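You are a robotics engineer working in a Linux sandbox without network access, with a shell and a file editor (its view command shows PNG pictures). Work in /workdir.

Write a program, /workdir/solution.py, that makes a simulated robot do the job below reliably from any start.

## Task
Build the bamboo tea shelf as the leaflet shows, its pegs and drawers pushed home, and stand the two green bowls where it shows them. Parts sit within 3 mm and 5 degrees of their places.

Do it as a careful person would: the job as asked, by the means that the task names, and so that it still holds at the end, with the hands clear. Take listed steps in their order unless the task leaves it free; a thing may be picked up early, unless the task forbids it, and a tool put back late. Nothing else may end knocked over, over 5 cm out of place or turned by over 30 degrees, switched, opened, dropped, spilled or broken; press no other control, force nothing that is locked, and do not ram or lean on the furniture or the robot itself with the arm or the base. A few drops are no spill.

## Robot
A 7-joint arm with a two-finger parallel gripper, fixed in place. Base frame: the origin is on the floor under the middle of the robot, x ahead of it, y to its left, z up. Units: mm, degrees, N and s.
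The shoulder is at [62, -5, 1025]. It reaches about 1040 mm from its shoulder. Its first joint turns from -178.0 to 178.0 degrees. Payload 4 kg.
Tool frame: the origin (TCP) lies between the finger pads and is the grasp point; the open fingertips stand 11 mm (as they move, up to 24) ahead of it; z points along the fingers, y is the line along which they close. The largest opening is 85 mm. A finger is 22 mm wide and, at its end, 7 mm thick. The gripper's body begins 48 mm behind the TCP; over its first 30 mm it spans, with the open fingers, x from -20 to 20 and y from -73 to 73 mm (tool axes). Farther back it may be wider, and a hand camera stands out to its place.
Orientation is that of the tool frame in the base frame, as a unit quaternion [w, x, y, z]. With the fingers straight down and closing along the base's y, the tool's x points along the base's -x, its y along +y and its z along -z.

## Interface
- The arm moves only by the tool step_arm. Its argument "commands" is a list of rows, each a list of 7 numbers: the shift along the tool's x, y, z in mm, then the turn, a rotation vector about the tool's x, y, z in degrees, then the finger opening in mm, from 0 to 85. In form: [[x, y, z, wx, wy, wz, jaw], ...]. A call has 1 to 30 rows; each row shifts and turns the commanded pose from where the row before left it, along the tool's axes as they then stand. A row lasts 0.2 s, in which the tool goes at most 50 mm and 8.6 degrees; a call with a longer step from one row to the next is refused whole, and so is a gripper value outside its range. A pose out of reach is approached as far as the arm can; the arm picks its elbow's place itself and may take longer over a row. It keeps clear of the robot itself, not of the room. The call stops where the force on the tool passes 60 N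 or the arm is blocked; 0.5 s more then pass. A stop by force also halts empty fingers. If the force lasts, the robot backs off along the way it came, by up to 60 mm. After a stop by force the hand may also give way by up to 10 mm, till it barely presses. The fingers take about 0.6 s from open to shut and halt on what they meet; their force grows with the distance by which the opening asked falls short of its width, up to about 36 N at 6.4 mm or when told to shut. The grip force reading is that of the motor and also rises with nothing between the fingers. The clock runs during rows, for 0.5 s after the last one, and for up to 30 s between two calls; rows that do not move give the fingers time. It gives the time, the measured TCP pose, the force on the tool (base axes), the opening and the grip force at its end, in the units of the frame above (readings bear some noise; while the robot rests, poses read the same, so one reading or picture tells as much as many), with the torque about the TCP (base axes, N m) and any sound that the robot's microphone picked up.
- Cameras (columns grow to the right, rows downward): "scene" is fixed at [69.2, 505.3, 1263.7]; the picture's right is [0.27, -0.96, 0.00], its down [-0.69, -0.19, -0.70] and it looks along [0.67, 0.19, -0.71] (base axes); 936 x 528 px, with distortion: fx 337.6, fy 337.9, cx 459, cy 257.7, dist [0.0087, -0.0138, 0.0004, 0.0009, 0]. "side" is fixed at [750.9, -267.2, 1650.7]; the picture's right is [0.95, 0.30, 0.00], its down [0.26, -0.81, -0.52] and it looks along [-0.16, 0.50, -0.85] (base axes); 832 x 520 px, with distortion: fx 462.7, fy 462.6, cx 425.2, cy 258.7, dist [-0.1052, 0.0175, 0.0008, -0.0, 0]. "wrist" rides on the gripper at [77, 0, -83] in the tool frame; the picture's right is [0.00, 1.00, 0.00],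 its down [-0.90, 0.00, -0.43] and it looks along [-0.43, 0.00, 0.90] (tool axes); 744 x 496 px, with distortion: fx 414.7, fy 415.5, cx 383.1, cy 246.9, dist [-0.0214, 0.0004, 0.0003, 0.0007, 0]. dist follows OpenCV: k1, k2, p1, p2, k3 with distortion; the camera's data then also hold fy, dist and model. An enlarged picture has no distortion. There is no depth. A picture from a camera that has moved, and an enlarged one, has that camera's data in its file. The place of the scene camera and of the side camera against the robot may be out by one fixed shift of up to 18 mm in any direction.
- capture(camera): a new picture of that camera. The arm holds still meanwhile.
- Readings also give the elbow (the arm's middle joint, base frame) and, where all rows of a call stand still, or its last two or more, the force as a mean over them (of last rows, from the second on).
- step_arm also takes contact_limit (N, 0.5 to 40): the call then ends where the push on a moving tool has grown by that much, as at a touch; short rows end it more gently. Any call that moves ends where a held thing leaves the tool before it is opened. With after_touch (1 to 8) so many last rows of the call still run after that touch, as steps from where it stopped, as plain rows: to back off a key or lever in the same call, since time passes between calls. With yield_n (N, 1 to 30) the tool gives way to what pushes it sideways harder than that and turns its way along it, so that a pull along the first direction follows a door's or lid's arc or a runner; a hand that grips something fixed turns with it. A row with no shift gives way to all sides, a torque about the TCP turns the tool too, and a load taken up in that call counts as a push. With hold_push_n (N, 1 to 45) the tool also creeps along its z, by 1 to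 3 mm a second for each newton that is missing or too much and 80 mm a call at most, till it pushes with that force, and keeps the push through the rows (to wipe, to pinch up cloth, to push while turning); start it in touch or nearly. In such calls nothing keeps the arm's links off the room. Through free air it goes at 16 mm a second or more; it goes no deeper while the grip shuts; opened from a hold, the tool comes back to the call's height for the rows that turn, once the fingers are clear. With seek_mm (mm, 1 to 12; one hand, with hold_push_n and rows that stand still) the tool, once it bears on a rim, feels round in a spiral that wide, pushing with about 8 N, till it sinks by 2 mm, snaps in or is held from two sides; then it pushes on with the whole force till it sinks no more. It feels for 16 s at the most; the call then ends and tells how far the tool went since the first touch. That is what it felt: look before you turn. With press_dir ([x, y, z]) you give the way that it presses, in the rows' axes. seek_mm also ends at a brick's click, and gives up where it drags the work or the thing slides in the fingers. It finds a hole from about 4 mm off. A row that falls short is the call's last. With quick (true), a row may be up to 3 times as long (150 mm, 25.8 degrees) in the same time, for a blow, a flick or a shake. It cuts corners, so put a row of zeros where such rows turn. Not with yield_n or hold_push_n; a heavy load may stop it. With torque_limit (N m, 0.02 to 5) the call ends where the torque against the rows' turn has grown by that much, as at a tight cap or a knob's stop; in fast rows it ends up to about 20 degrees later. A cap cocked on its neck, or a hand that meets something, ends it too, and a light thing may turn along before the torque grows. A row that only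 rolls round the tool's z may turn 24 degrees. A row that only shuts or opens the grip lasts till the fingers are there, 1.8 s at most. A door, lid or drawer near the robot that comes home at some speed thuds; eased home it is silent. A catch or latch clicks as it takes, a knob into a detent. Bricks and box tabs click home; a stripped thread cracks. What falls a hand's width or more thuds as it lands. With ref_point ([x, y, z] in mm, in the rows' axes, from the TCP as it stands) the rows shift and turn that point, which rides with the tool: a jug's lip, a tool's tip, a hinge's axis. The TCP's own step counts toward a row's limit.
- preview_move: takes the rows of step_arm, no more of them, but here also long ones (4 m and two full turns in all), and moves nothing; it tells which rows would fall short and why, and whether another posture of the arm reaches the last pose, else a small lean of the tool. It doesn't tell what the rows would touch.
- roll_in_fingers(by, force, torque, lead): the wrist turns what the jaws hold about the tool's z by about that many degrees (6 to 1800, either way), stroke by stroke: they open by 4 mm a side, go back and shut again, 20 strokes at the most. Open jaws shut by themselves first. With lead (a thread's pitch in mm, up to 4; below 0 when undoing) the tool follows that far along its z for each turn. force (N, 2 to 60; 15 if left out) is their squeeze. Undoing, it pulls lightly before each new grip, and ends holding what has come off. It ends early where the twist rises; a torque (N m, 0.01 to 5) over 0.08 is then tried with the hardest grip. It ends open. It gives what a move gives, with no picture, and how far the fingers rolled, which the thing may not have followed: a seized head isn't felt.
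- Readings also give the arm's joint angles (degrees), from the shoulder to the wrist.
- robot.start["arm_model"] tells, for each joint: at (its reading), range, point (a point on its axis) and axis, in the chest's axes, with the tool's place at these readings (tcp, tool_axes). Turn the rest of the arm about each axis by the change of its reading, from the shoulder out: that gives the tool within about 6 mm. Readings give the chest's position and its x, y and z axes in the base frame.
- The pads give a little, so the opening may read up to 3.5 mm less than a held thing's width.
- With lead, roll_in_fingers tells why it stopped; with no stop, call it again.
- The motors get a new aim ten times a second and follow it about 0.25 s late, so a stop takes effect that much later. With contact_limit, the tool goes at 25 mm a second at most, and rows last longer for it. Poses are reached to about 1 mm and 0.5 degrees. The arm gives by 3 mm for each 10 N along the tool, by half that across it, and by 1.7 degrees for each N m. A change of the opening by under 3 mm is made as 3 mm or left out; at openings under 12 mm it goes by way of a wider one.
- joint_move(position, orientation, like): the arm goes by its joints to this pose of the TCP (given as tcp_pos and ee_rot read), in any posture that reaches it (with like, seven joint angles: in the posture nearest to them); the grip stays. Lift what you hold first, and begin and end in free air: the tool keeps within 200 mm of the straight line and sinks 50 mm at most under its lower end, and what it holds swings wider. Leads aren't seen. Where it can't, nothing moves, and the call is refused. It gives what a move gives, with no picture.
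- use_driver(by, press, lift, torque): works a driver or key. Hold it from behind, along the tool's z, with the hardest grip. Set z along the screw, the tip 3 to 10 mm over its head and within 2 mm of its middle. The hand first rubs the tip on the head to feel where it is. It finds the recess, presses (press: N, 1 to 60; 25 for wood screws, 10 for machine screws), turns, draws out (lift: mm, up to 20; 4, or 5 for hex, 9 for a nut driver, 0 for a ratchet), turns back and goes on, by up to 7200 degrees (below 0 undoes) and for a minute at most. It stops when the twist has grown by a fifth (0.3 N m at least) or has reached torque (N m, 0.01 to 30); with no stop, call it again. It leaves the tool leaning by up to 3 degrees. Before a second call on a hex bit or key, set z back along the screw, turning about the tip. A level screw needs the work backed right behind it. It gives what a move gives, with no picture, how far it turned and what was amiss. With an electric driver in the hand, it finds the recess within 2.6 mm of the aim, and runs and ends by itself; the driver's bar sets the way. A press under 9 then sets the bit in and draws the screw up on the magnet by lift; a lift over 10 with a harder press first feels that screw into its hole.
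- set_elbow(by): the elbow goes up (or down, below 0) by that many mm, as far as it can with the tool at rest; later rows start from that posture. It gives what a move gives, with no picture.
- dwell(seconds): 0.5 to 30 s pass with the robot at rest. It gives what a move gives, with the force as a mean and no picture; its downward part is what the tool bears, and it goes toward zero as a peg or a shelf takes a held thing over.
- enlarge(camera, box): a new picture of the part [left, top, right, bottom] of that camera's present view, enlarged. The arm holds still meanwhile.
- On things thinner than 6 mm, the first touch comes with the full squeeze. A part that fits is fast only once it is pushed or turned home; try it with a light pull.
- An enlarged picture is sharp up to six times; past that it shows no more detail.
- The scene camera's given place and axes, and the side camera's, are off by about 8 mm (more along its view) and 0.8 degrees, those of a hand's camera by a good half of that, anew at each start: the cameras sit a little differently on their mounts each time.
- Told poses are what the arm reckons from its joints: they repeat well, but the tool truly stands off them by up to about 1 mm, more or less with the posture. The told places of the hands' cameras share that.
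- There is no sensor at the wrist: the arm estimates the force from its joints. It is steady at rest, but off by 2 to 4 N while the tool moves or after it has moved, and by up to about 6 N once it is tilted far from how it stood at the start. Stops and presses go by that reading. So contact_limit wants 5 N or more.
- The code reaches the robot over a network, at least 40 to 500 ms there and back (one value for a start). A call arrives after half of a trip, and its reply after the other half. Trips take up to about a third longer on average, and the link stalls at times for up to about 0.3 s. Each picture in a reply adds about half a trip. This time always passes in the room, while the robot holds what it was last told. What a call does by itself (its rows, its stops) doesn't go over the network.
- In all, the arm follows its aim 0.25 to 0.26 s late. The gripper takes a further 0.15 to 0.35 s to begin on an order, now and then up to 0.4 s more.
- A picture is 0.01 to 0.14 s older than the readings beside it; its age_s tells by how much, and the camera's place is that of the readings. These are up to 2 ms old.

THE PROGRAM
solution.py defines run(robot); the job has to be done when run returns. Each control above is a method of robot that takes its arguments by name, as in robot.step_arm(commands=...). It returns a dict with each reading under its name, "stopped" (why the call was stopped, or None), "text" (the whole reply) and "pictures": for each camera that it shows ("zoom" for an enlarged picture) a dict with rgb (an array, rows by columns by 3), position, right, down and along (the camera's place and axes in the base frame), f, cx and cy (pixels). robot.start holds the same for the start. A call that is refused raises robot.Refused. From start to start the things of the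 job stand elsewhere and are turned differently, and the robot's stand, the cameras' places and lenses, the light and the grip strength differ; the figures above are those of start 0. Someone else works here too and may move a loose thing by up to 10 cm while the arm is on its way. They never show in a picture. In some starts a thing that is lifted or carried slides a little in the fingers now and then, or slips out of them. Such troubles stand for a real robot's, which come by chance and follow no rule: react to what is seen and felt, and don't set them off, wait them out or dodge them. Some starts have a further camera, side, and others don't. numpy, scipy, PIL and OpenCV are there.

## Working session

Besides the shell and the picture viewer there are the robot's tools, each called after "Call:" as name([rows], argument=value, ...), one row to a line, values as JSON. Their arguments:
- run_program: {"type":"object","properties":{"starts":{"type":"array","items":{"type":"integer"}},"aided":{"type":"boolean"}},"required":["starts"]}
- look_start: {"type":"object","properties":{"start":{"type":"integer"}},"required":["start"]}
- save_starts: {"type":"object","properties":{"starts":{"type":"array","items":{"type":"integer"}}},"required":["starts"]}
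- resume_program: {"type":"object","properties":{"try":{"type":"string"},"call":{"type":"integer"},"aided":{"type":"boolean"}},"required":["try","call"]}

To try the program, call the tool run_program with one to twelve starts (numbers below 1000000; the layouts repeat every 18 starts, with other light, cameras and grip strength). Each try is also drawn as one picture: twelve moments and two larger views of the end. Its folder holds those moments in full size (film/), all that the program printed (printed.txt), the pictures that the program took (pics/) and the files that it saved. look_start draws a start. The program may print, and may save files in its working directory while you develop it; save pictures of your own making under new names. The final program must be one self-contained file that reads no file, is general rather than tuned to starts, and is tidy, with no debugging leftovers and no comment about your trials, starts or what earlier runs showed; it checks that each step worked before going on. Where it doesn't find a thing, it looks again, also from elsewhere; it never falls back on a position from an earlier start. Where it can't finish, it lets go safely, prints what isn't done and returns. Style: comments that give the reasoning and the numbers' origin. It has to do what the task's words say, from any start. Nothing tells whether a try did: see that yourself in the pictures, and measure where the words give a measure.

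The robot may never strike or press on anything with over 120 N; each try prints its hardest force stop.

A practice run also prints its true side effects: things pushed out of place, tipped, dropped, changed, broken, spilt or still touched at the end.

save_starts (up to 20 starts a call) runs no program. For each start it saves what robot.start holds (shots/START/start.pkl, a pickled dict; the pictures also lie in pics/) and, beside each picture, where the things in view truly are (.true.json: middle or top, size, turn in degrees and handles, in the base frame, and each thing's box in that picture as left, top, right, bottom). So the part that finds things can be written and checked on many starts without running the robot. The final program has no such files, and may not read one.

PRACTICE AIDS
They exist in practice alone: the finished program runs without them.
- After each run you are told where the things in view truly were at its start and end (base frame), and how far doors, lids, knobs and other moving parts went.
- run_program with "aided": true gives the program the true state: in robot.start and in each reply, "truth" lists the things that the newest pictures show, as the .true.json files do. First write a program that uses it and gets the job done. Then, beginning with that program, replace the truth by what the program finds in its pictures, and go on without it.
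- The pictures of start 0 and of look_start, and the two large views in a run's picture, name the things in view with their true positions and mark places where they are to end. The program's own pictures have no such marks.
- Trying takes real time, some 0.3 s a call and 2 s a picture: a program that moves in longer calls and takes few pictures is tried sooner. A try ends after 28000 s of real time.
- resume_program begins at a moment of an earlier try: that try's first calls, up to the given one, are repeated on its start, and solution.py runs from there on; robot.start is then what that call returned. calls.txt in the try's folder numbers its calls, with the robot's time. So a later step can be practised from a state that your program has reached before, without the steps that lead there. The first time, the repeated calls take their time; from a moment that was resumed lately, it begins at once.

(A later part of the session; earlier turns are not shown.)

View /tmp/m0.png

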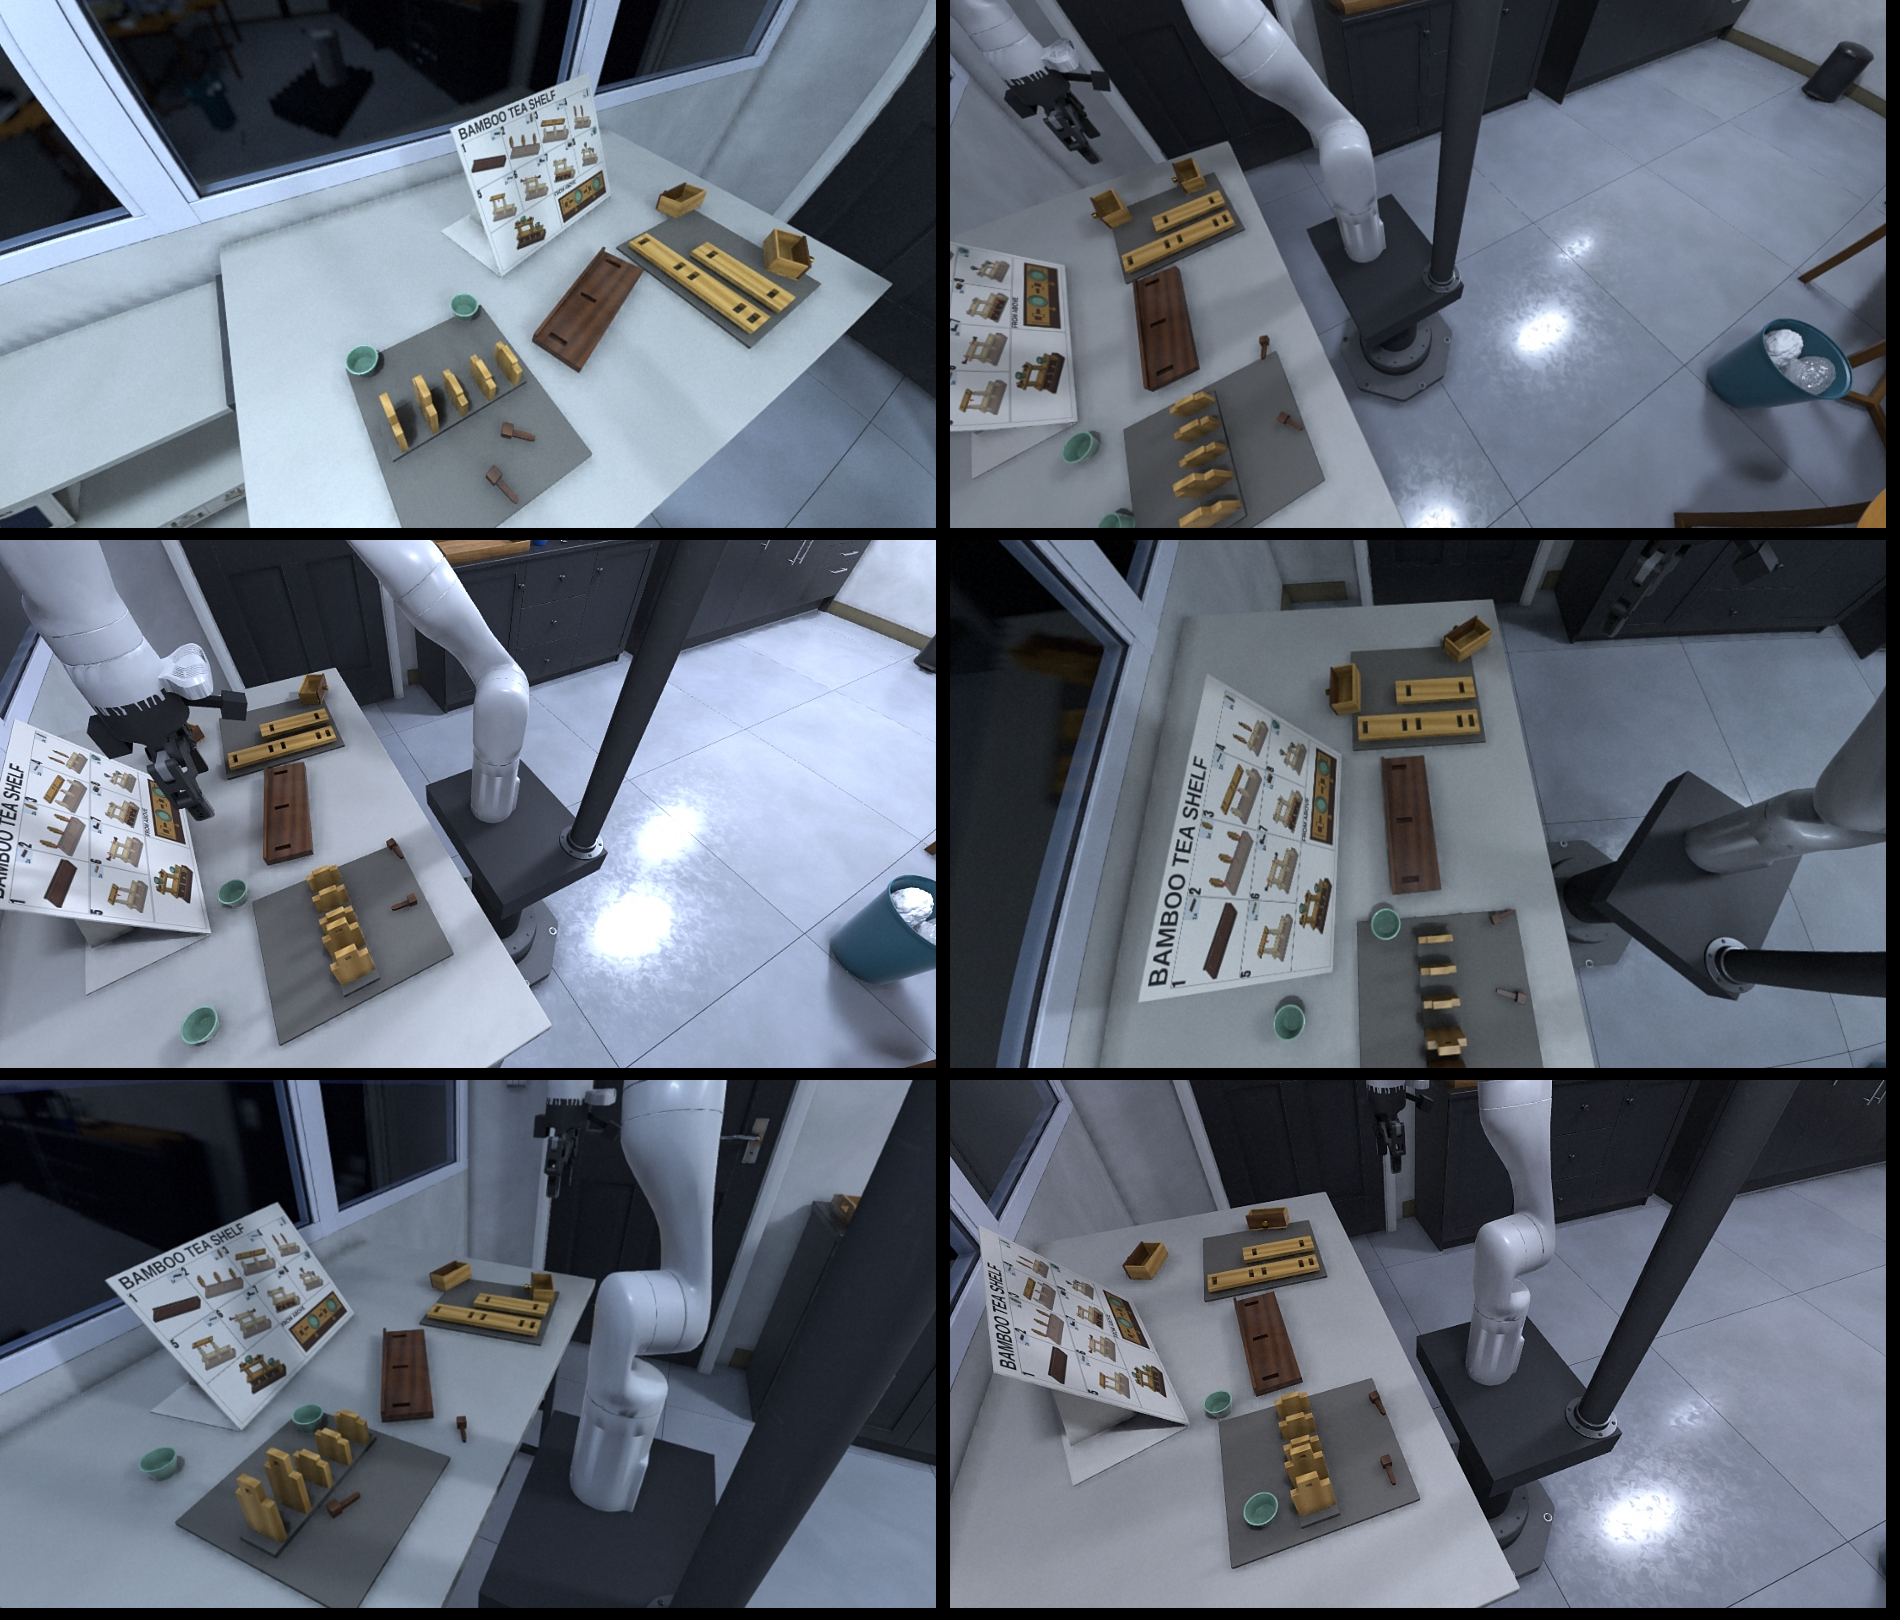

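```bash
cd /workdir; cat > /tmp/tr.py <<'E'
import json,glob,pickle
ab={'celadon tea bowl':'bowl','locking peg':'peg','long shelf board':'LB','short shelf board':'SB','second shelf parts board':'mat2','first shelf parts board':'mat1','shelf plinth':'plinth','short upright':'su','tall upright':'tu','small tea drawer':'dr','shelf leaflet':'leaf'}
for i in range(8,18):
    d={}
    for c in ['scene','wrist','side']:
        try: t=json.load(open(f'shots/{i}/pics/000_{c}.true.json'))
        except: continue
        for th in t['things']:
            d[(th['name'],tuple(th['centre']))]=th
    s=pickle.load(open(f'shots/{i}/start.pkl','rb'))
    print('---',i,list(s['pictures']),s['tcp_pos'],s['ee_rot'])
    print('; '.join(f"{ab.get(d[k]['name'],d[k]['name'])} {[int(x) for x in d[k]['centre']]} y{d[k]['yaw']:.0f}"+(f" t{d[k]['tilt']}" if d[k]['tilt'] else '') for k in sorted(d)))
E
python3 /tmp/tr.py
python3 -c "
from PIL import Image
ims=[Image.open(f'/workdir/shots/{i}/pics/000_scene.png') for i in range(6,18)]
M=Image.new('RGB',(1872,1408))
for j in range(12):
    im=ims[j].resize((624,352)); M.paste(im,((j%3)*624,(j//3)*352))
M.save(f'/tmp/m1.png')
"
```

```text
--- 8 ['scene', 'wrist', 'side'] [465.2, -104.2, 1068.4] [0.0, 0.0, 1.0, 0.0]
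bowl [440, 739, 746] y58; bowl [473, 667, 746] y125; peg [211, 477, 746] y138; peg [383, 321, 738] y-73; LB [679, 128, 751] y53; plinth [516, 343, 745] y-42; SB [722, 39, 751] y53; su [296, 536, 770] y-45; su [328, 503, 770] y-45; su [361, 471, 770] y-45; dr [764, -51, 759] y61; dr [897, 103, 759] y26; tu [231, 601, 793] y-45; tu [263, 568, 793] y-45
--- 9 ['scene', 'wrist', 'side'] [455.8, 190.3, 1048.8] [0.0, 0.0, 1.0, 0.001]
bowl [592, 209, 754] y19; bowl [691, 269, 746] y-32; mat1 [471, 220, 739] y-87; peg [316, 143, 739] y-82; peg [422, 230, 746] y84; LB [455, -318, 751] y-9; plinth [518, -85, 745] y-90; SB [396, -398, 751] y-9; su [481, 220, 770] y-87; su [484, 174, 770] y-87; su [487, 128, 770] y-87; dr [353, -525, 759] y59; dr [688, -403, 751] y-41; tu [476, 312, 793] y-87; tu [479, 266, 793] y-87
--- 10 ['scene', 'wrist', 'side'] [481.8, 193.8, 1050.4] [0.0, 0.0, 1.0, 0.0]
bowl [604, 18, 754] y108; bowl [674, 197, 746] y-99; mat1 [478, 120, 739] y-90; peg [344, 184, 746] y179; peg [351, -42, 738] y27; LB [475, -412, 751] y4; plinth [518, -192, 745] y-81; SB [436, -503, 751] y4; su [488, 28, 770] y-90; su [488, 74, 770] y-90; su [488, 120, 770] y-90; dr [351, -629, 759] y-149; dr [627, -517, 760] y-51 t8; tu [488, 166, 793] y-90; tu [488, 212, 793] y-90
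--- 11 ['scene', 'wrist', 'side'] [518.0, -164.9, 1033.7] [0.0, 0.0, 1.0, 0.0]
bowl [568, 221, 754] y-18; bowl [705, 282, 746] y15; peg [333, 241, 746] y124; peg [380, 115, 746] y65; LB [435, -304, 751] y7; mat2 [446, -395, 738] y-83; leaf [788, -15, 863] y-82; plinth [519, -74, 745] y-87; SB [401, -397, 751] y7; su [488, 128, 770] y-90; su [488, 174, 770] y-90; su [488, 220, 770] y-90; dr [441, -543, 758] y-19 t10; dr [678, -478, 751] y88; tu [488, 266, 793] y-90; tu [488, 312, 793] y-90
--- 12 ['scene', 'wrist', 'side'] [281.4, -357.8, 982.4] [-0.001, 0.001, 1.0, -0.001]
bowl [540, 217, 754] y-170; bowl [571, 38, 754] y-88; peg [325, 152, 746] y-51; peg [349, -82, 738] y140; LB [428, -403, 751] y0; mat2 [428, -495, 738] y-90; plinth [471, -197, 745] y-77; SB [383, -491, 751] y0; su [446, 120, 770] y-88; su [448, 74, 770] y-88; su [450, 28, 770] y-88; dr [377, -651, 755] y3 t12; dr [712, -523, 751] y97; tu [443, 212, 793] y-88; tu [445, 166, 793] y-88
--- 13 ['scene', 'wrist', 'side'] [456.5, 54.2, 1026.1] [0.0, 0.001, 1.0, 0.0]
bowl [583, 32, 751] y101 t26; bowl [702, 88, 746] y142; mat1 [428, 70, 739] y-90; peg [291, 123, 746] y-132; peg [293, -119, 738] y109; LB [384, -457, 751] y6; plinth [462, -223, 745] y-76; SB [348, -549, 751] y6; su [438, -22, 770] y-90; su [438, 24, 770] y-90; su [438, 70, 770] y-90; dr [338, -691, 759] y43; dr [559, -663, 758] y53 t8; tu [438, 116, 793] y-90; tu [438, 162, 793] y-90
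--- 14 ['scene', 'wrist', 'side'] [449.3, 71.1, 1054.9] [0.0, 0.0, 1.0, 0.0]
bowl [560, 143, 754] y101; bowl [641, 43, 746] y-24; mat1 [478, 120, 739] y-90; peg [338, 155, 746] y-147; peg [379, -46, 738] y53; LB [478, -403, 751] y0; plinth [511, -201, 745] y-91; SB [433, -491, 751] y0; su [488, 28, 770] y-90; su [488, 74, 770] y-90; su [488, 120, 770] y-90; dr [338, -608, 759] y-17; dr [742, -474, 751] y84; tu [488, 166, 793] y-90; tu [488, 212, 793] y-90
--- 15 ['scene', 'wrist', 'side'] [253.1, 412.3, 998.8] [0.0, 0.001, 1.0, 0.001]
bowl [287, 605, 754] y-45; bowl [426, 615, 746] y31; mat1 [253, 494, 739] y-45; peg [196, 372, 746] y-129; peg [209, 451, 746] y-13; LB [645, 126, 751] y42; plinth [490, 309, 745] y-43; SB [670, 31, 751] y42; su [260, 501, 770] y-45; su [293, 468, 770] y-45; su [325, 436, 770] y-45; dr [720, -117, 759] y118 t8; dr [857, 140, 757] y-131 t6; tu [195, 566, 793] y-45; tu [228, 533, 793] y-45
--- 16 ['scene', 'wrist', 'side'] [459.3, 198.3, 999.0] [0.0, 0.0, 1.0, 0.0]
bowl [583, 307, 751] y37 t26; bowl [635, 182, 746] y6; mat1 [428, 270, 739] y-90; peg [287, 322, 746] y107; peg [288, 110, 738] y-141; LB [438, -260, 751] y-2; plinth [467, -57, 745] y-89; SB [391, -347, 751] y-2; su [438, 178, 770] y-90; su [438, 224, 770] y-90; su [438, 270, 770] y-90; dr [393, -476, 759] y155; dr [565, -370, 759] y-126; tu [438, 316, 793] y-90; tu [438, 362, 793] y-90
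--- 17 ['scene', 'wrist', 'side'] [253.9, 383.4, 1072.7] [0.0, 0.0, 1.0, 0.0]
bowl [264, 731, 754] y-9; bowl [380, 719, 746] y149; mat1 [218, 600, 739] y-45; peg [125, 557, 746] y104; peg [155, 475, 746] y48; LB [588, 230, 751] y45; plinth [456, 409, 745] y-38; SB [618, 136, 751] y45; su [225, 607, 770] y-45; su [257, 574, 770] y-45; su [290, 542, 770] y-45; dr [738, 38, 757] y62 t10; dr [815, 260, 756] y-147 t5; tu [160, 672, 793] y-45; tu [192, 639, 793] y-45
```

View /tmp/m1.png

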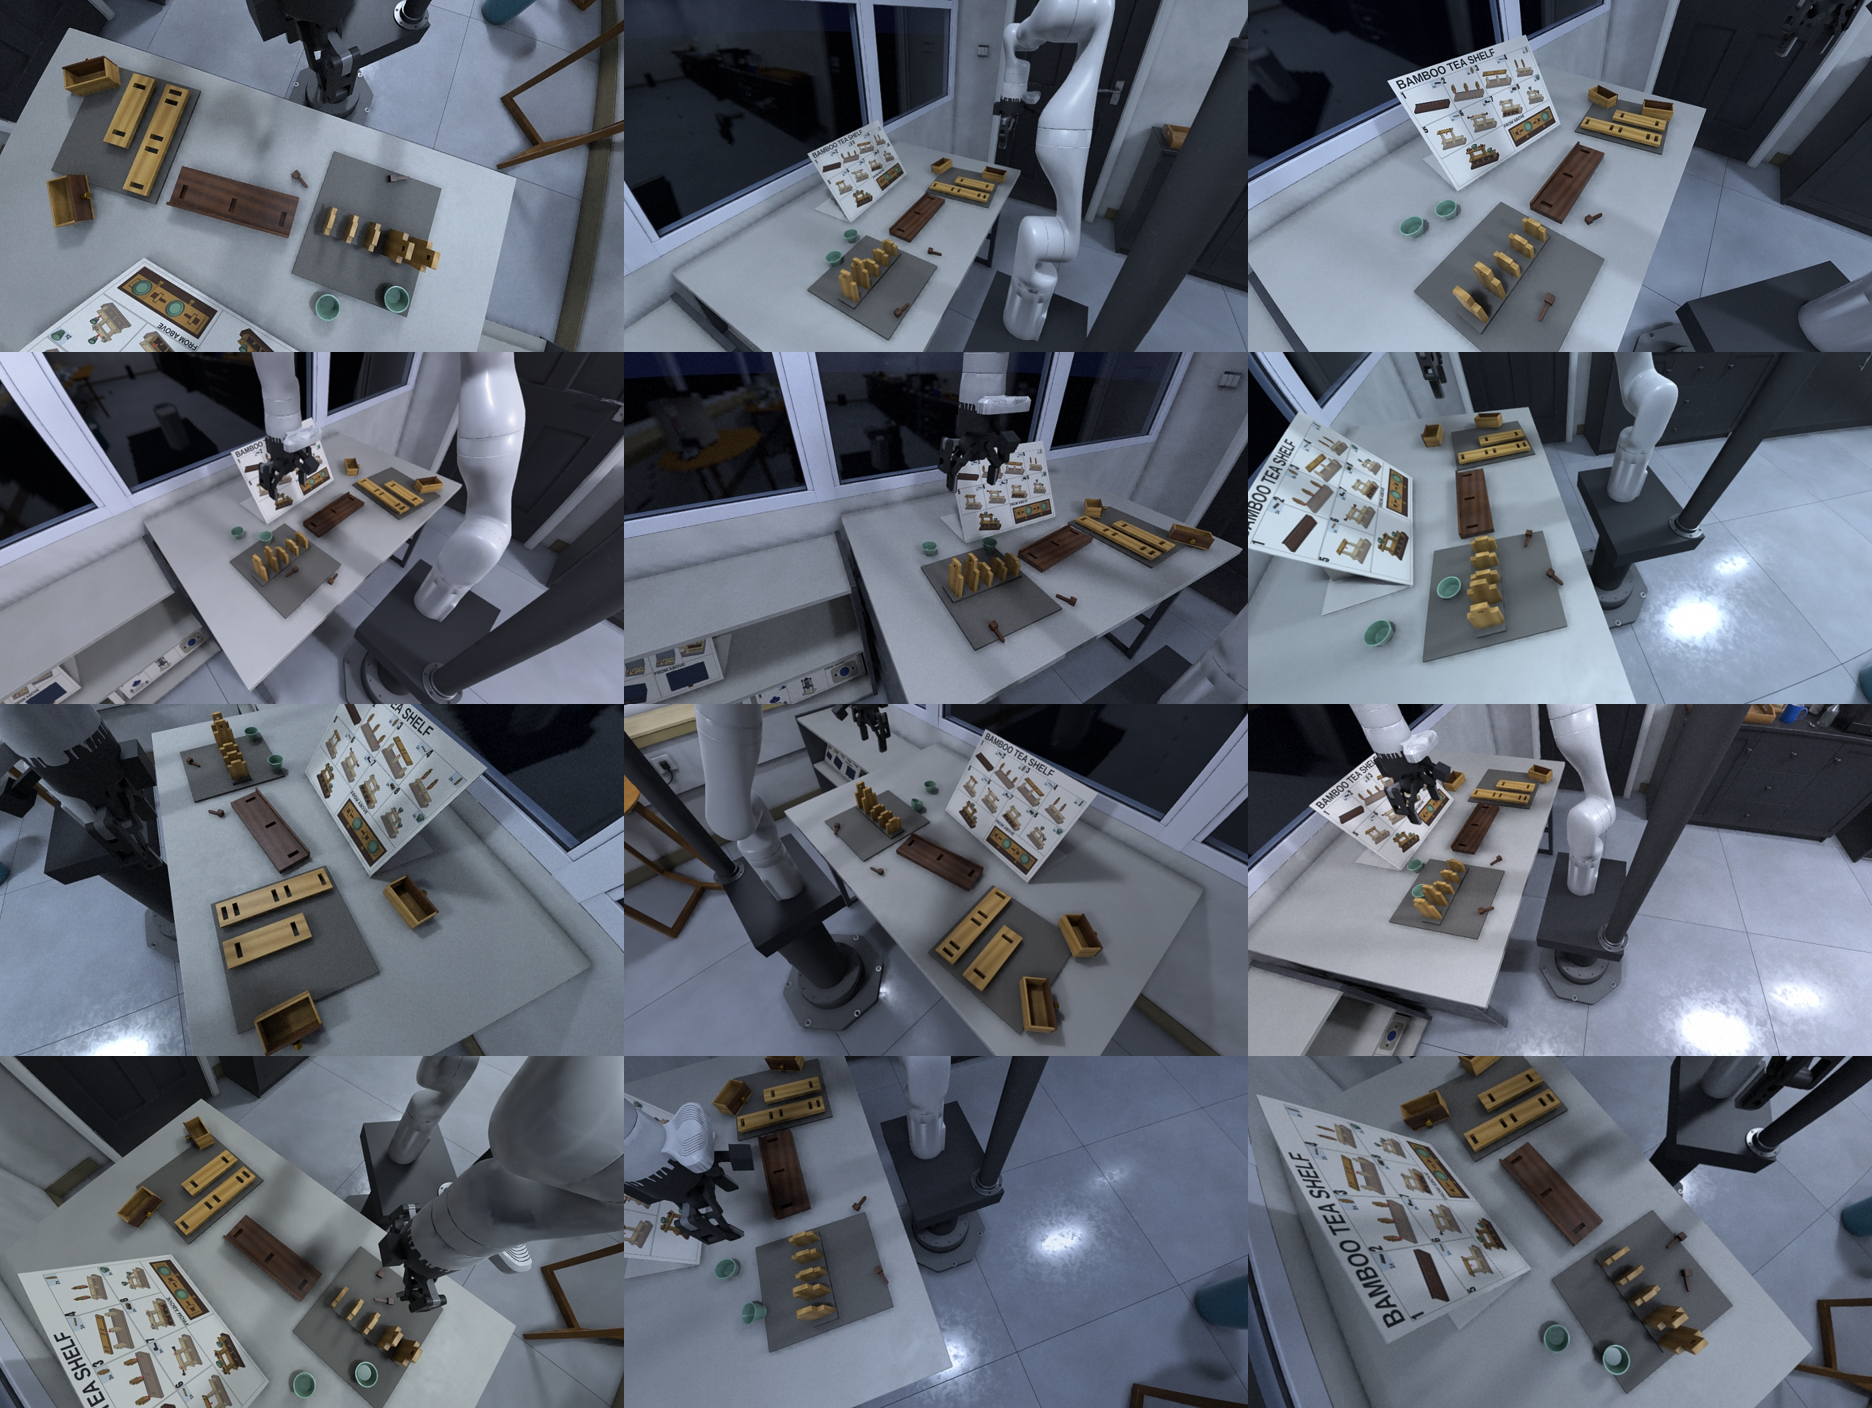

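```bash
mkdir -p /workdir/dev; cd /workdir; cat > dev/base0.py <<'E'
import numpy as np, pickle, cv2
from scipy.spatial.transform import Rotation as Rot
def q2R(q): return Rot.from_quat([q[1],q[2],q[3],q[0]]).as_matrix()
def R2q(R):
    x,y,z,w=Rot.from_matrix(R).as_quat(); return [w,x,y,z]
def Rz(a): return Rot.from_euler('z',a,degrees=True).as_matrix()
def Ry(a): return Rot.from_euler('y',a,degrees=True).as_matrix()
def Rx(a): return Rot.from_euler('x',a,degrees=True).as_matrix()
DOWN=np.diag([-1.,1,-1])
class Arm:
    def __init__(s,robot):
        s.r=robot; s.last=robot.start; s.p=np.array(s.last['tcp_pos'],float); s.R=q2R(s.last['ee_rot']); s.jaw=85; s.n=0
    def sync(s):
        s.p=np.array(s.last['tcp_pos'],float); s.R=q2R(s.last['ee_rot'])
    def go(s,p,R=None,jaw=None,**kw):
        R=s.R if R is None else R; p=np.array(p,float)
        if jaw is not None: s.jaw=jaw
        rv=Rot.from_matrix(s.R.T@R).as_rotvec()
        n=int(max(1,np.ceil(np.linalg.norm(p-s.p)/45),np.ceil(np.degrees(np.linalg.norm(rv))/8)))
        rows=[];Rc=s.R
        for i in range(n):
            rows.append([*map(float,Rc.T@((p-s.p)/n)),*map(float,np.degrees(rv/n)),s.jaw]); Rc=Rc@Rot.from_rotvec(rv/n).as_matrix()
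        for i in range(0,n,30): s.last=s.r.step_arm(commands=rows[i:i+30],**kw)
        s.p=p;s.R=R
        print('go',np.round(p,1),'->',s.last['tcp_pos'],s.last['stopped'],s.last['joint angles'],list(s.last.get('pictures',{})))
        return s.last
    def snap(s,name,cam='wrist',box=None):
        r=s.r.capture(camera=cam) if box is None else s.r.enlarge(camera=cam,box=box)
        pic=r['pictures'][cam if box is None else 'zoom']
        pickle.dump((pic,r.get('truth'),s.last['tcp_pos'],s.last['ee_rot']),open(name+'.pkl','wb'))
        cv2.imwrite(name+'.png',pic['rgb'][:,:,::-1])
        return r
    def look(s,target,dist,yaw,pitch):
        # camera axis pitched from vertical by pitch, heading yaw
        R=Rz(yaw)@Ry(-(pitch-25.4))@DOWN
        ax=R@np.array([-0.429,0,0.903])
        cam=np.array(target,float)-ax*dist
        return s.go(cam-R@np.array([77,0,-83.]),R)
E
cat dev/base0.py > solution.py; cat >> solution.py <<'E'
def run(robot):
    a=Arm(robot)
    print(robot.start.get('truth'))
    r=a.look([760,-125,880],420,3,55)
    print(r['text'])
    r=a.snap('leaf'); print(r['text'], {k:v for k,v in r['pictures']['wrist'].items() if k!='rgb'})
    for i,(x,y) in enumerate([(0,0),(1,0),(0,1),(1,1)]):
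        r=a.snap(f'leafz{i}',box=[150+x*210,60+y*150,150+x*210+250,60+y*150+170])
    print(r['text'], {k:(v if k!='rgb' else v.shape) for k,v in r['pictures']['zoom'].items()})
    a.look([520,-42,750],330,0,10); a.snap('plinth')
    a.look([430,-300,750],330,0,10); a.snap('boards')
    a.look([488,270,780],330,0,20); a.snap('rack')
E
```

```text
(no output)
```

Call:
run_program(starts=[1], aided=true)

```text
start 1: the program ran to its end; ended at 13 s after 12 calls; force stops 0; side effects: none; picture: runs/002_start1/film.png
truly, at the start (base frame, mm): shelf plinth middle [520.0, -42.0, 745.0], turned -91.0 degrees; short upright middle [488.0, 270.0, 770.0], turned -90.0 degrees; short upright middle [488.0, 224.0, 770.0], turned -90.0 degrees; short upright middle [488.0, 178.0, 770.0], turned -90.0 degrees; tall upright middle [488.0, 362.0, 793.0], turned -90.0 degrees; tall upright middle [488.0, 316.0, 793.0], turned -90.0 degrees; long shelf board middle [448.0, -254.0, 751.0], turned 4.0 degrees; short shelf board middle [409.0, -345.0, 751.0], turned 4.0 degrees; locking peg middle [350.0, 288.0, 746.0], turned 122.0 degrees; small tea drawer middle [390.0, -481.0, 759.0], turned 92.0 degrees; locking peg middle [352.0, 124.0, 743.0], turned 71.0 degrees; small tea drawer middle [596.0, -454.0, 759.0], turned 101.0 degrees; celadon tea bowl middle [639.0, 299.0, 750.0], turned -14.0 degrees; celadon tea bowl middle [683.0, 143.0, 746.0], turned 22.0 degrees; second shelf parts board middle [454.0, -345.0, 738.0], turned -86.0 degrees; shelf leaflet middle [805.0, -125.0, 863.0], turned -87.0 degrees
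truly, at the end (base frame, mm): shelf plinth middle [520.0, -42.0, 745.0], turned -91.0 degrees; short upright middle [488.0, 270.0, 770.0], turned -90.0 degrees; short upright middle [488.0, 224.0, 770.0], turned -90.0 degrees; short upright middle [488.0, 178.0, 770.0], turned -90.0 degrees; tall upright middle [488.0, 362.0, 793.0], turned -90.0 degrees; tall upright middle [488.0, 316.0, 793.0], turned -90.0 degrees; long shelf board middle [448.0, -254.0, 751.0], turned 4.0 degrees; short shelf board middle [409.0, -345.0, 751.0], turned 4.0 degrees; locking peg middle [350.0, 288.0, 746.0], turned 122.0 degrees; small tea drawer middle [390.0, -481.0, 759.0], turned 92.0 degrees; locking peg middle [352.0, 124.0, 743.0], turned 71.0 degrees; small tea drawer middle [596.0, -454.0, 759.0], turned 101.0 degrees; celadon tea bowl middle [639.0, 299.0, 750.0], turned -14.0 degrees; celadon tea bowl middle [683.0, 143.0, 746.0], turned 22.0 degrees; first shelf parts board middle [478.0, 270.0, 739.0], turned -90.0 degrees
re': [390.0, -481.0, 759.0], 'size': [103.0, 73.0, 43.0], 'yaw': 92.0, 'tilt': 0, 'foot_top_z': [738.0, 781.0]}, {'name': 'locking peg', 'centre': [352.0, 124.0, 743.0], 'size': [47.0, 16.0, 17.0], 'yaw': 71.0, 'tilt': 12, 'foot_top_z': [730.0, 757.0]}, {'name': 'small tea drawer', 'centre': [596.0, -454.0, 759.0], 'size': [103.0, 73.0, 43.0], 'yaw': 101.0, 'tilt': 0, 'foot_top_z': [738.0, 781.0]}, {'name': 'celadon tea bowl', 'centre': [639.0, 299.0, 750.0], 'size': [50.0, 50.0, 32.0], 'yaw': -14.0, 'tilt': 18, 'foot_top_z': [725.0, 774.0]}, {'name': 'celadon tea bowl', 'centre': [683.0, 143.0, 746.0], 'size': [50.0, 50.0, 32.0], 'yaw': 22.0, 'tilt': 0, 'foot_top_z': [730.0, 762.0]}, {'name': 'second shelf parts board', 'centre': [454.0, -345.0,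 738.0], 'size': [270.0, 290.0, 16.0], 'yaw': -86.0, 'tilt': 0, 'foot_top_z': [730.0, 746.0]}, {'name': 'shelf leaflet', 'centre': [805.0, -125.0, 863.0], 'size': [420.0, 193.0, 265.0], 'yaw': -87.0, 'tilt': 0, 'foot_top_z': [730.0, 995.0]}]
go [ 524.3 -137.4 1086.6] -> [524.5, -136.7, 1086.4] None [-6.7, 5.5, 20.3, 101.1, -21.0, 49.3, -140.2] []
time_s: 1.5
tcp_pos: [524.5, -136.7, 1086.4]
ee_rot: [0.254, -0.025, 0.967, 0.006]
contact_force: [0.2, -1.1, -1.1]
wrist_torque: [0.17, -0.23, -0.03]
finger_gap: 85.2
gripper_force: 0.1
joint angles: [-6.7, 5.5, 20.3, 101.1, -21.0, 49.3, -140.2]
elbow: [100.9, -11.0, 1443.0]
joints allow a turn about the tool's z of: [30.0, -320.0]
chest position: [-0.0, 0.1, 1024.7]
chest axes: [[1.0, 0.0, 0.0], [0.0, 1.0, 0.0], [0.0, 0.0, 1.0]]
taken {'position': array([ 416. , -142.3, 1121.4]), 'right': array([-5.240e-02,  9.987e-01,  1.000e-04]), 'down': array([0.5733, 0.0301, 0.8188]), 'along': array([ 0.8178,  0.043 , -0.574 ]), 'f': 414.7, 'cx': 383.1, 'cy': 246.9, 'fy': 415.5, 'dist': array([-0.0214,  0.0004,  0.0003,  0.0007,  0.    ]), 'model': 'radial', 'age_s': 0.126}
2.93 times; it has an f, cx and cy of its own {'position': array([ 415.8, -142.7, 1121.4]), 'right': array([-5.210e-02,  9.987e-01,  6.000e-04]), 'down': array([0.5733, 0.0295, 0.8188]), 'along': array([ 0.8177,  0.043 , -0.574 ]), 'f': 1213.7, 'cx': 71.3, 'cy': 108.5, 'age_s': 0.119, 'rgb': (500, 744, 3)}
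go [514.8 -42.  974.4] -> [514.7, -41.8, 974.2] None [6.1, 35.2, 19.1, 74.0, -7.8, 87.7, -167.6] []
go [ 424.8 -300.   974.4] -> [424.5, -299.9, 974.0] None [-21.0, 35.6, 23.7, 74.1, -3.5, 84.4, -137.4] []
go [ 443.9  270.  1000.1] -> [444.4, 268.2, 1000.7] None [73.0, 45.7, 81.2, 81.3, -44.5, 95.2, -175.3] []
```

```bash
cd /workdir; ls runs/002_start1 runs/002_start1/*/; cat runs/002_start1/calls.txt; python3 -c "
from PIL import Image
M=Image.new('RGB',(1488,1000))
for i in range(4): M.paste(Image.open(f'runs/002_start1/leafz{i}.png'),((i%2)*744,(i//2)*500))
M.save('/tmp/a.png')
M=Image.new('RGB',(1488,1000))
for i,n in enumerate(['leaf','plinth','boards','rack']): M.paste(Image.open(f'runs/002_start1/{n}.png'),((i%2)*744,(i//2)*500))
M.save('/tmp/b.png')
"
```

```text
runs/002_start1:
boards.pkl
boards.png
calls.txt
film
film.png
leaf.pkl
leaf.png
leafz0.pkl
leafz0.png
leafz1.pkl
leafz1.png
leafz2.pkl
leafz2.png
leafz3.pkl
leafz3.png
pics
plinth.pkl
plinth.png
printed.txt
rack.pkl
rack.png
solution.py

runs/002_start1/film/:
00_0s.png
01_0s.png
02_5s.png
03_5s.png
04_5s.png
05_5s.png
06_12s.png
07_12s.png
08_12s.png
09_12s.png
10_13s.png
11_13s.png

runs/002_start1/pics/:
000_scene.json
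000_scene.png
000_side.json
000_side.png
000_wrist.json
000_wrist.png
002_wrist.json
002_wrist.png
003_zoom.json
003_zoom.png
004_zoom.json
004_zoom.png
005_zoom.json
005_zoom.png
006_zoom.json
006_zoom.png
009_wrist.json
009_wrist.png
011_wrist.json
011_wrist.png
014_wrist.json
014_wrist.png
1 1.5 s step_arm
2 1.7 s capture
3 2.1 s enlarge
4 2.4 s enlarge
5 2.8 s enlarge
6 3.1 s enlarge
7 5.3 s step_arm
8 5.5 s capture
9 7.8 s step_arm
10 8.0 s capture
11 12.3 s step_arm
12 12.6 s capture
```

View /tmp/a.png

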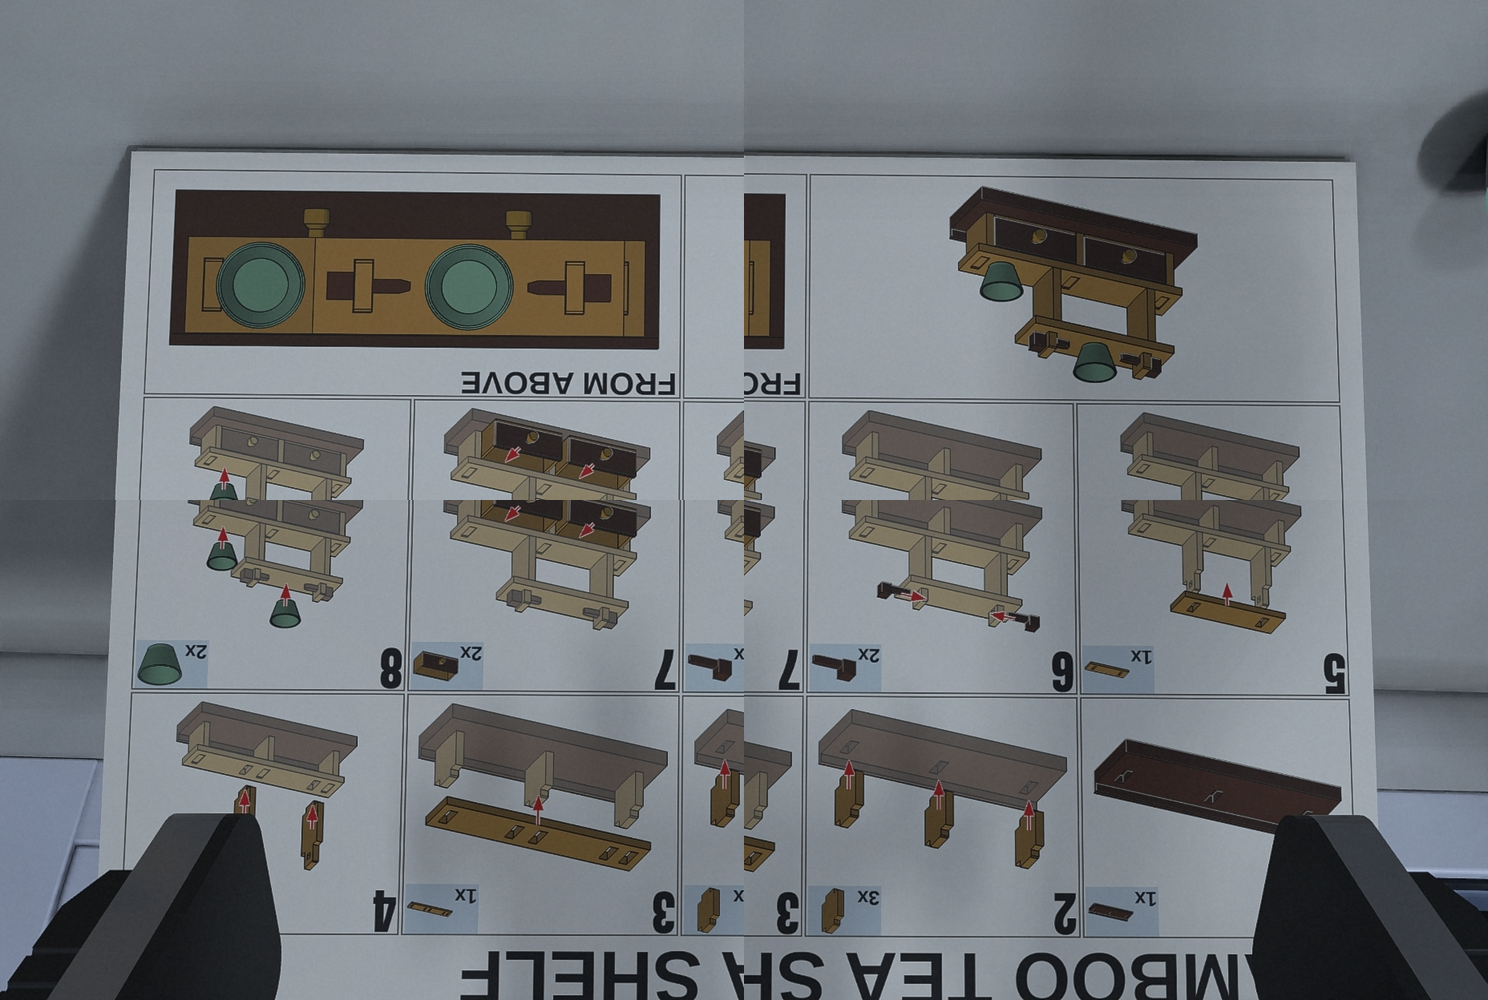

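View /tmp/b.png

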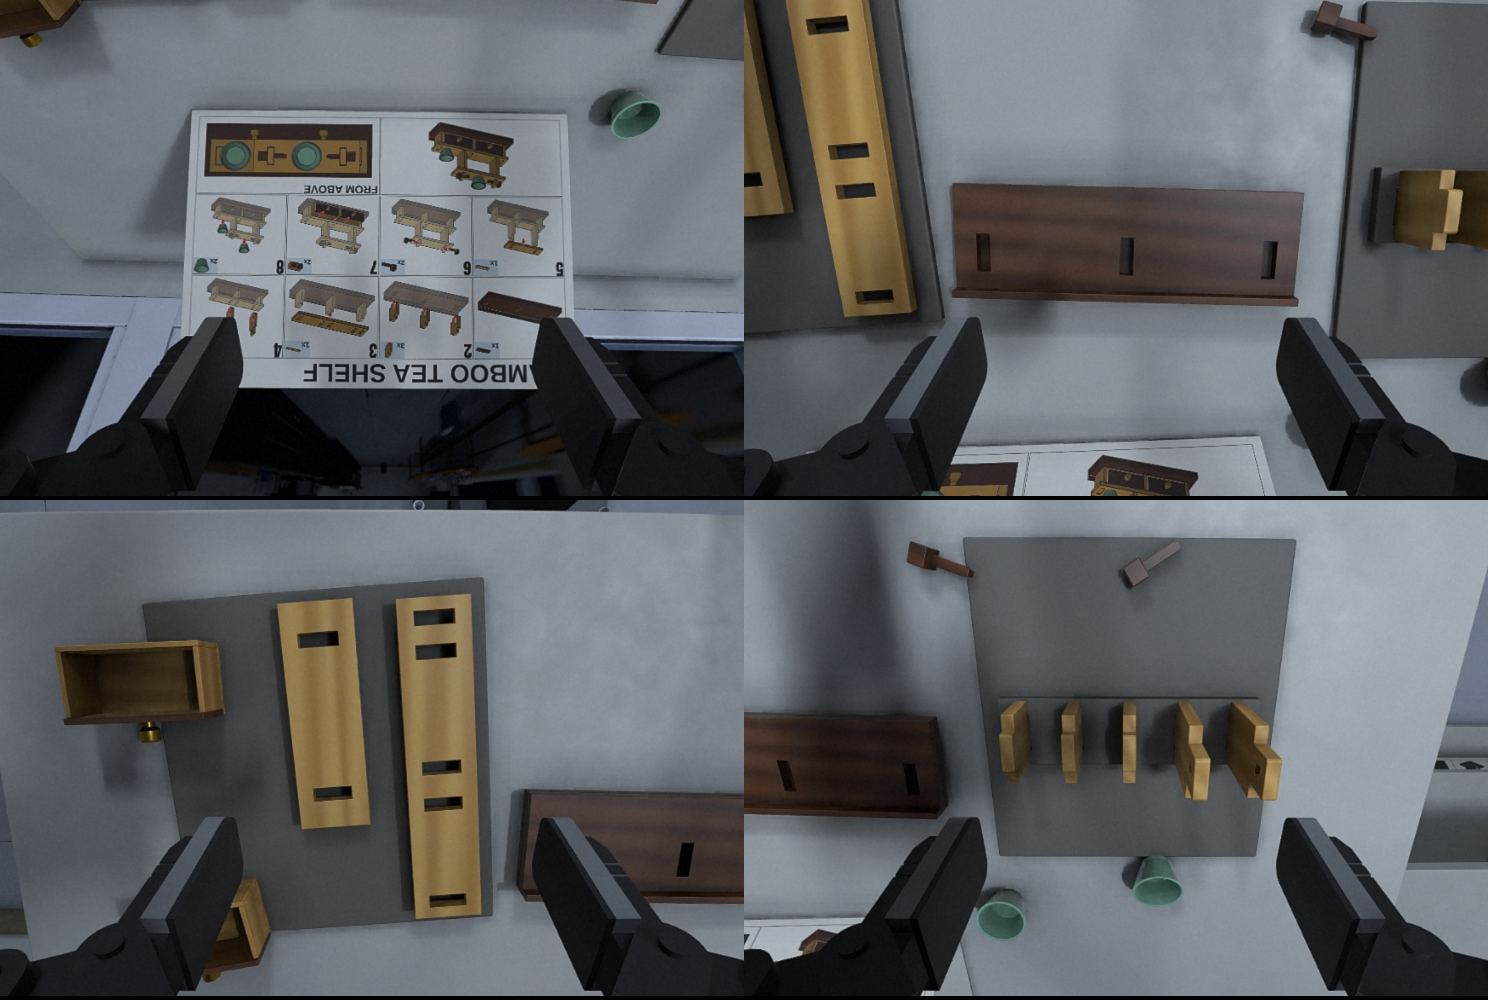

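```bash
cd /workdir; cat dev/base0.py > solution.py; cat >> solution.py <<'E'
def run(robot):
    a=Arm(robot)
    r=a.look([760,-125,880],420,3,55)
    a.snap('L_above',box=[195,100,385,200])
    a.snap('L_final',box=[410,110,540,196])
    for i in range(4):
        a.snap(f'L_{8-i}',box=[180+i*96,195,180+i*96+125,278])
    a.look([775,-125,920],420,3,55)
    a.snap('leaf2')
    for i in range(4):
        a.snap(f'L_{4-i}',box=[170+i*98,235,170+i*98+130,322])
    # plinth
    a.look([520,-42,750],260,0,0); a.snap('plinth_a')
    a.look([520,-42,750],260,90,40); a.snap('plinth_b')
    a.look([520,-150,750],170,90,30); a.snap('plinth_c')
    a.look([488,178,780],220,90,55); a.snap('su_a')
    a.look([488,340,800],220,40,50); a.snap('tu_a')
    a.look([488,340,800],220,0,0); a.snap('tu_top')
    a.look([488,200,800],220,0,0); a.snap('su_top')
    a.look([350,288,746],170,32,0); a.snap('peg_top')
    a.look([350,288,746],200,32,50); a.snap('peg_a'); a.snap('peg_az',box=[300,190,460,300])
    a.look([683,143,746],180,30,0); a.snap('bowl_top')
    a.look([683,143,746],220,0,40); a.snap('bowl_a');a.snap('bowl_az',box=[300,190,460,300])
    a.look([448,-254,756],270,94,0); a.snap('lb_top')
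    a.look([409,-345,756],220,94,0); a.snap('sb_top')
    a.look([409,-345,756],260,10,45); a.snap('sb_a')
    a.look([390,-481,760],200,0,0); a.snap('dr_top')
    a.look([390,-481,760],230,0,45); a.snap('dr_a')
    a.look([390,-481,760],230,-45,45); a.snap('dr_b')
    a.look([390,-481,760],230,90,45); a.snap('dr_c')
    a.look([390,-481,760],230,170,35); a.snap('dr_d')
E
```

```text
(no output)
```

Call:
run_program(starts=[1], aided=true)

```text
start 1: the program ran to its end; ended at 63 s after 53 calls; force stops 0; side effects: none; picture: runs/003_start1/film.png
truly, at the start (base frame, mm): shelf plinth middle [520.0, -42.0, 745.0], turned -91.0 degrees; short upright middle [488.0, 270.0, 770.0], turned -90.0 degrees; short upright middle [488.0, 224.0, 770.0], turned -90.0 degrees; short upright middle [488.0, 178.0, 770.0], turned -90.0 degrees; tall upright middle [488.0, 362.0, 793.0], turned -90.0 degrees; tall upright middle [488.0, 316.0, 793.0], turned -90.0 degrees; long shelf board middle [448.0, -254.0, 751.0], turned 4.0 degrees; short shelf board middle [409.0, -345.0, 751.0], turned 4.0 degrees; locking peg middle [350.0, 288.0, 746.0], turned 122.0 degrees; small tea drawer middle [390.0, -481.0, 759.0], turned 92.0 degrees; locking peg middle [352.0, 124.0, 743.0], turned 71.0 degrees; small tea drawer middle [596.0, -454.0, 759.0], turned 101.0 degrees; celadon tea bowl middle [639.0, 299.0, 750.0], turned -14.0 degrees; celadon tea bowl middle [683.0, 143.0, 746.0], turned 22.0 degrees; second shelf parts board middle [454.0, -345.0, 738.0], turned -86.0 degrees; shelf leaflet middle [805.0, -125.0, 863.0], turned -87.0 degrees
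truly, at the end (base frame, mm): shelf plinth middle [520.0, -42.0, 745.0], turned -91.0 degrees; short upright middle [649.0, 264.0, 751.0], turned -178.0 degrees; short upright middle [611.0, 211.0, 770.0], turned -88.0 degrees; short upright middle [622.0, 130.0, 745.0], turned 92.0 degrees; tall upright middle [607.0, 358.0, 793.0], turned -88.0 degrees; tall upright middle [608.0, 312.0, 793.0], turned -88.0 degrees; long shelf board middle [448.0, -254.0, 751.0], turned 4.0 degrees; short shelf board middle [409.0, -345.0, 751.0], turned 4.0 degrees; locking peg middle [466.0, 281.0, 746.0], turned 123.0 degrees; small tea drawer middle [310.0, -545.0, 751.0], turned 58.0 degrees; locking peg middle [364.0, 118.0, 739.0], turned 36.0 degrees; small tea drawer middle [596.0, -454.0, 759.0], turned 101.0 degrees; celadon tea bowl middle [754.0, 299.0, 751.0], turned -11.0 degrees; celadon tea bowl middle [765.0, 136.0, 746.0], turned 12.0 degrees; second shelf parts board middle [454.0, -345.0, 738.0], turned -86.0 degrees
go [ 524.3 -137.4 1086.6] -> [524.0, -137.4, 1086.7] None [-6.7, 5.5, 20.5, 100.9, -21.1, 49.6, -140.2] []
go [ 539.3 -137.4 1126.6] -> [539.0, -137.9, 1127.2] None [-6.0, 6.2, 20.7, 92.6, -19.1, 56.7, -144.1] []
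go [553.9 -42.  901.9] -> [553.9, -42.0, 901.8] None [4.5, 52.5, 19.8, 57.7, -10.5, 97.0, -167.6] []
go [ 520.  -113.7  888.2] -> [520.1, -112.5, 888.5] None [-30.1, 35.8, -11.7, 90.0, -8.1, 60.1, -65.3] []
go [ 520.  -151.6  820.6] -> [519.9, -152.0, 820.8] None [-24.7, 39.9, -5.5, 94.6, -1.2, 47.3, -68.9] []
go [488.  105.8 872. ] -> [488.6, 105.2, 871.2] None [-23.5, 35.4, -24.8, 106.3, -22.5, 44.4, -70.6] []
go [439.  298.9 897.9] -> [439.6, 298.3, 897.7] None [56.4, 21.6, 24.7, 119.4, -35.0, 19.0, -144.2] []
go [521.9 340.  911.9] -> [509.8, 333.3, 909.3] None [55.5, 70.5, 87.0, 53.2, -73.2, 117.4, -175.5] []
go [521.9 200.  911.9] -> [523.7, 193.9, 903.8] None [48.6, 63.4, 77.6, 68.4, -56.0, 106.8, -156.4] []
go [378.8 306.  807.9] -> [384.2, 290.9, 786.2] None [78.0, 70.1, 74.9, 89.5, -55.7, 88.1, -138.6] []
go [308.8 262.2 831.1] -> [329.0, 250.1, 797.6] None [98.7, 59.6, 84.5, 144.5, -101.5, 58.4, -88.5] []
go [712.4 160.  817.9] -> [671.3, 195.8, 787.6] None [22.3, 84.4, 71.8, 2.3, -64.6, 112.1, -163.1] []
go [637.  143.  853.5] -> [594.9, 169.3, 814.2] None [61.7, 62.8, 76.4, 106.8, -85.3, 57.2, -128.2] []
go [ 445.6 -220.2  917.9] -> [435.9, -213.0, 842.7] None [24.8, 37.8, 60.0, 127.0, -56.2, 19.5, -6.4] []
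go [ 406.6 -311.2  867.9] -> [412.4, -305.2, 785.3] None [-22.3, 36.7, 13.7, 125.2, -66.2, -5.7, 17.2] []
go [ 326.8 -359.5  887.4] -> [337.7, -362.0, 793.1] None [-44.1, 46.2, 39.7, 110.9, -69.3, 60.1, -36.4] []
go [ 423.9 -481.   851.9] -> [452.2, -473.3, 774.8] None [-24.1, 77.6, 69.0, 47.7, -48.8, 89.2, -107.0] []
go [ 327.8 -481.   870.2] -> [355.2, -483.5, 776.7] None [-44.6, 60.1, 51.0, 90.6, -77.5, 72.8, -50.1] []
go [ 346.  -437.   870.2] -> [366.7, -436.4, 775.9] None [-28.5, 54.6, 55.5, 111.4, -90.7, 55.3, -84.4] []
go [ 390.  -543.2  870.2] -> [420.6, -537.5, 778.1] None [-61.7, 85.4, 42.9, 2.8, -57.2, 109.9, -22.0] []
go [ 431.5 -488.3  879.3] -> [455.4, -479.6, 792.7] None [-34.2, 63.7, 42.2, 57.6, -37.8, 75.1, 66.9] []
```

```bash
cd /workdir; cat > dev/mont.py <<'E'
import sys
from PIL import Image
# usage: mont.py out cols scale files...
out,cols,sc=sys.argv[1],int(sys.argv[2]),float(sys.argv[3]); fs=sys.argv[4:]
ims=[]
for f in fs:
    rot=f.endswith('@r'); f=f[:-2] if rot else f
    im=Image.open(f).convert('RGB')
    if rot: im=im.rotate(180)
    ims.append(im.resize((int(im.width*sc),int(im.height*sc)),Image.LANCZOS))
w=max(i.width for i in ims);h=max(i.height for i in ims)
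M=Image.new('RGB',(w*cols,h*((len(ims)+cols-1)//cols)))
for i,im in enumerate(ims): M.paste(im,((i%cols)*w,(i//cols)*h))
M.save(out)
E
cd runs/003_start1; python3 ../../dev/mont.py /tmp/a.png 2 1 L_above.png@r L_final.png@r L_6.png@r L_7.png@r L_8.png@r L_5.png@r;  python3 ../../dev/mont.py /tmp/b.png 2 1 L_1.png@r L_2.png@r L_3.png@r L_4.png@r; python3 ../../dev/mont.py /tmp/c.png 2 1 plinth_a.png plinth_b.png plinth_c.png su_a.png tu_a.png tu_top.png
```

```text
(no output)
```

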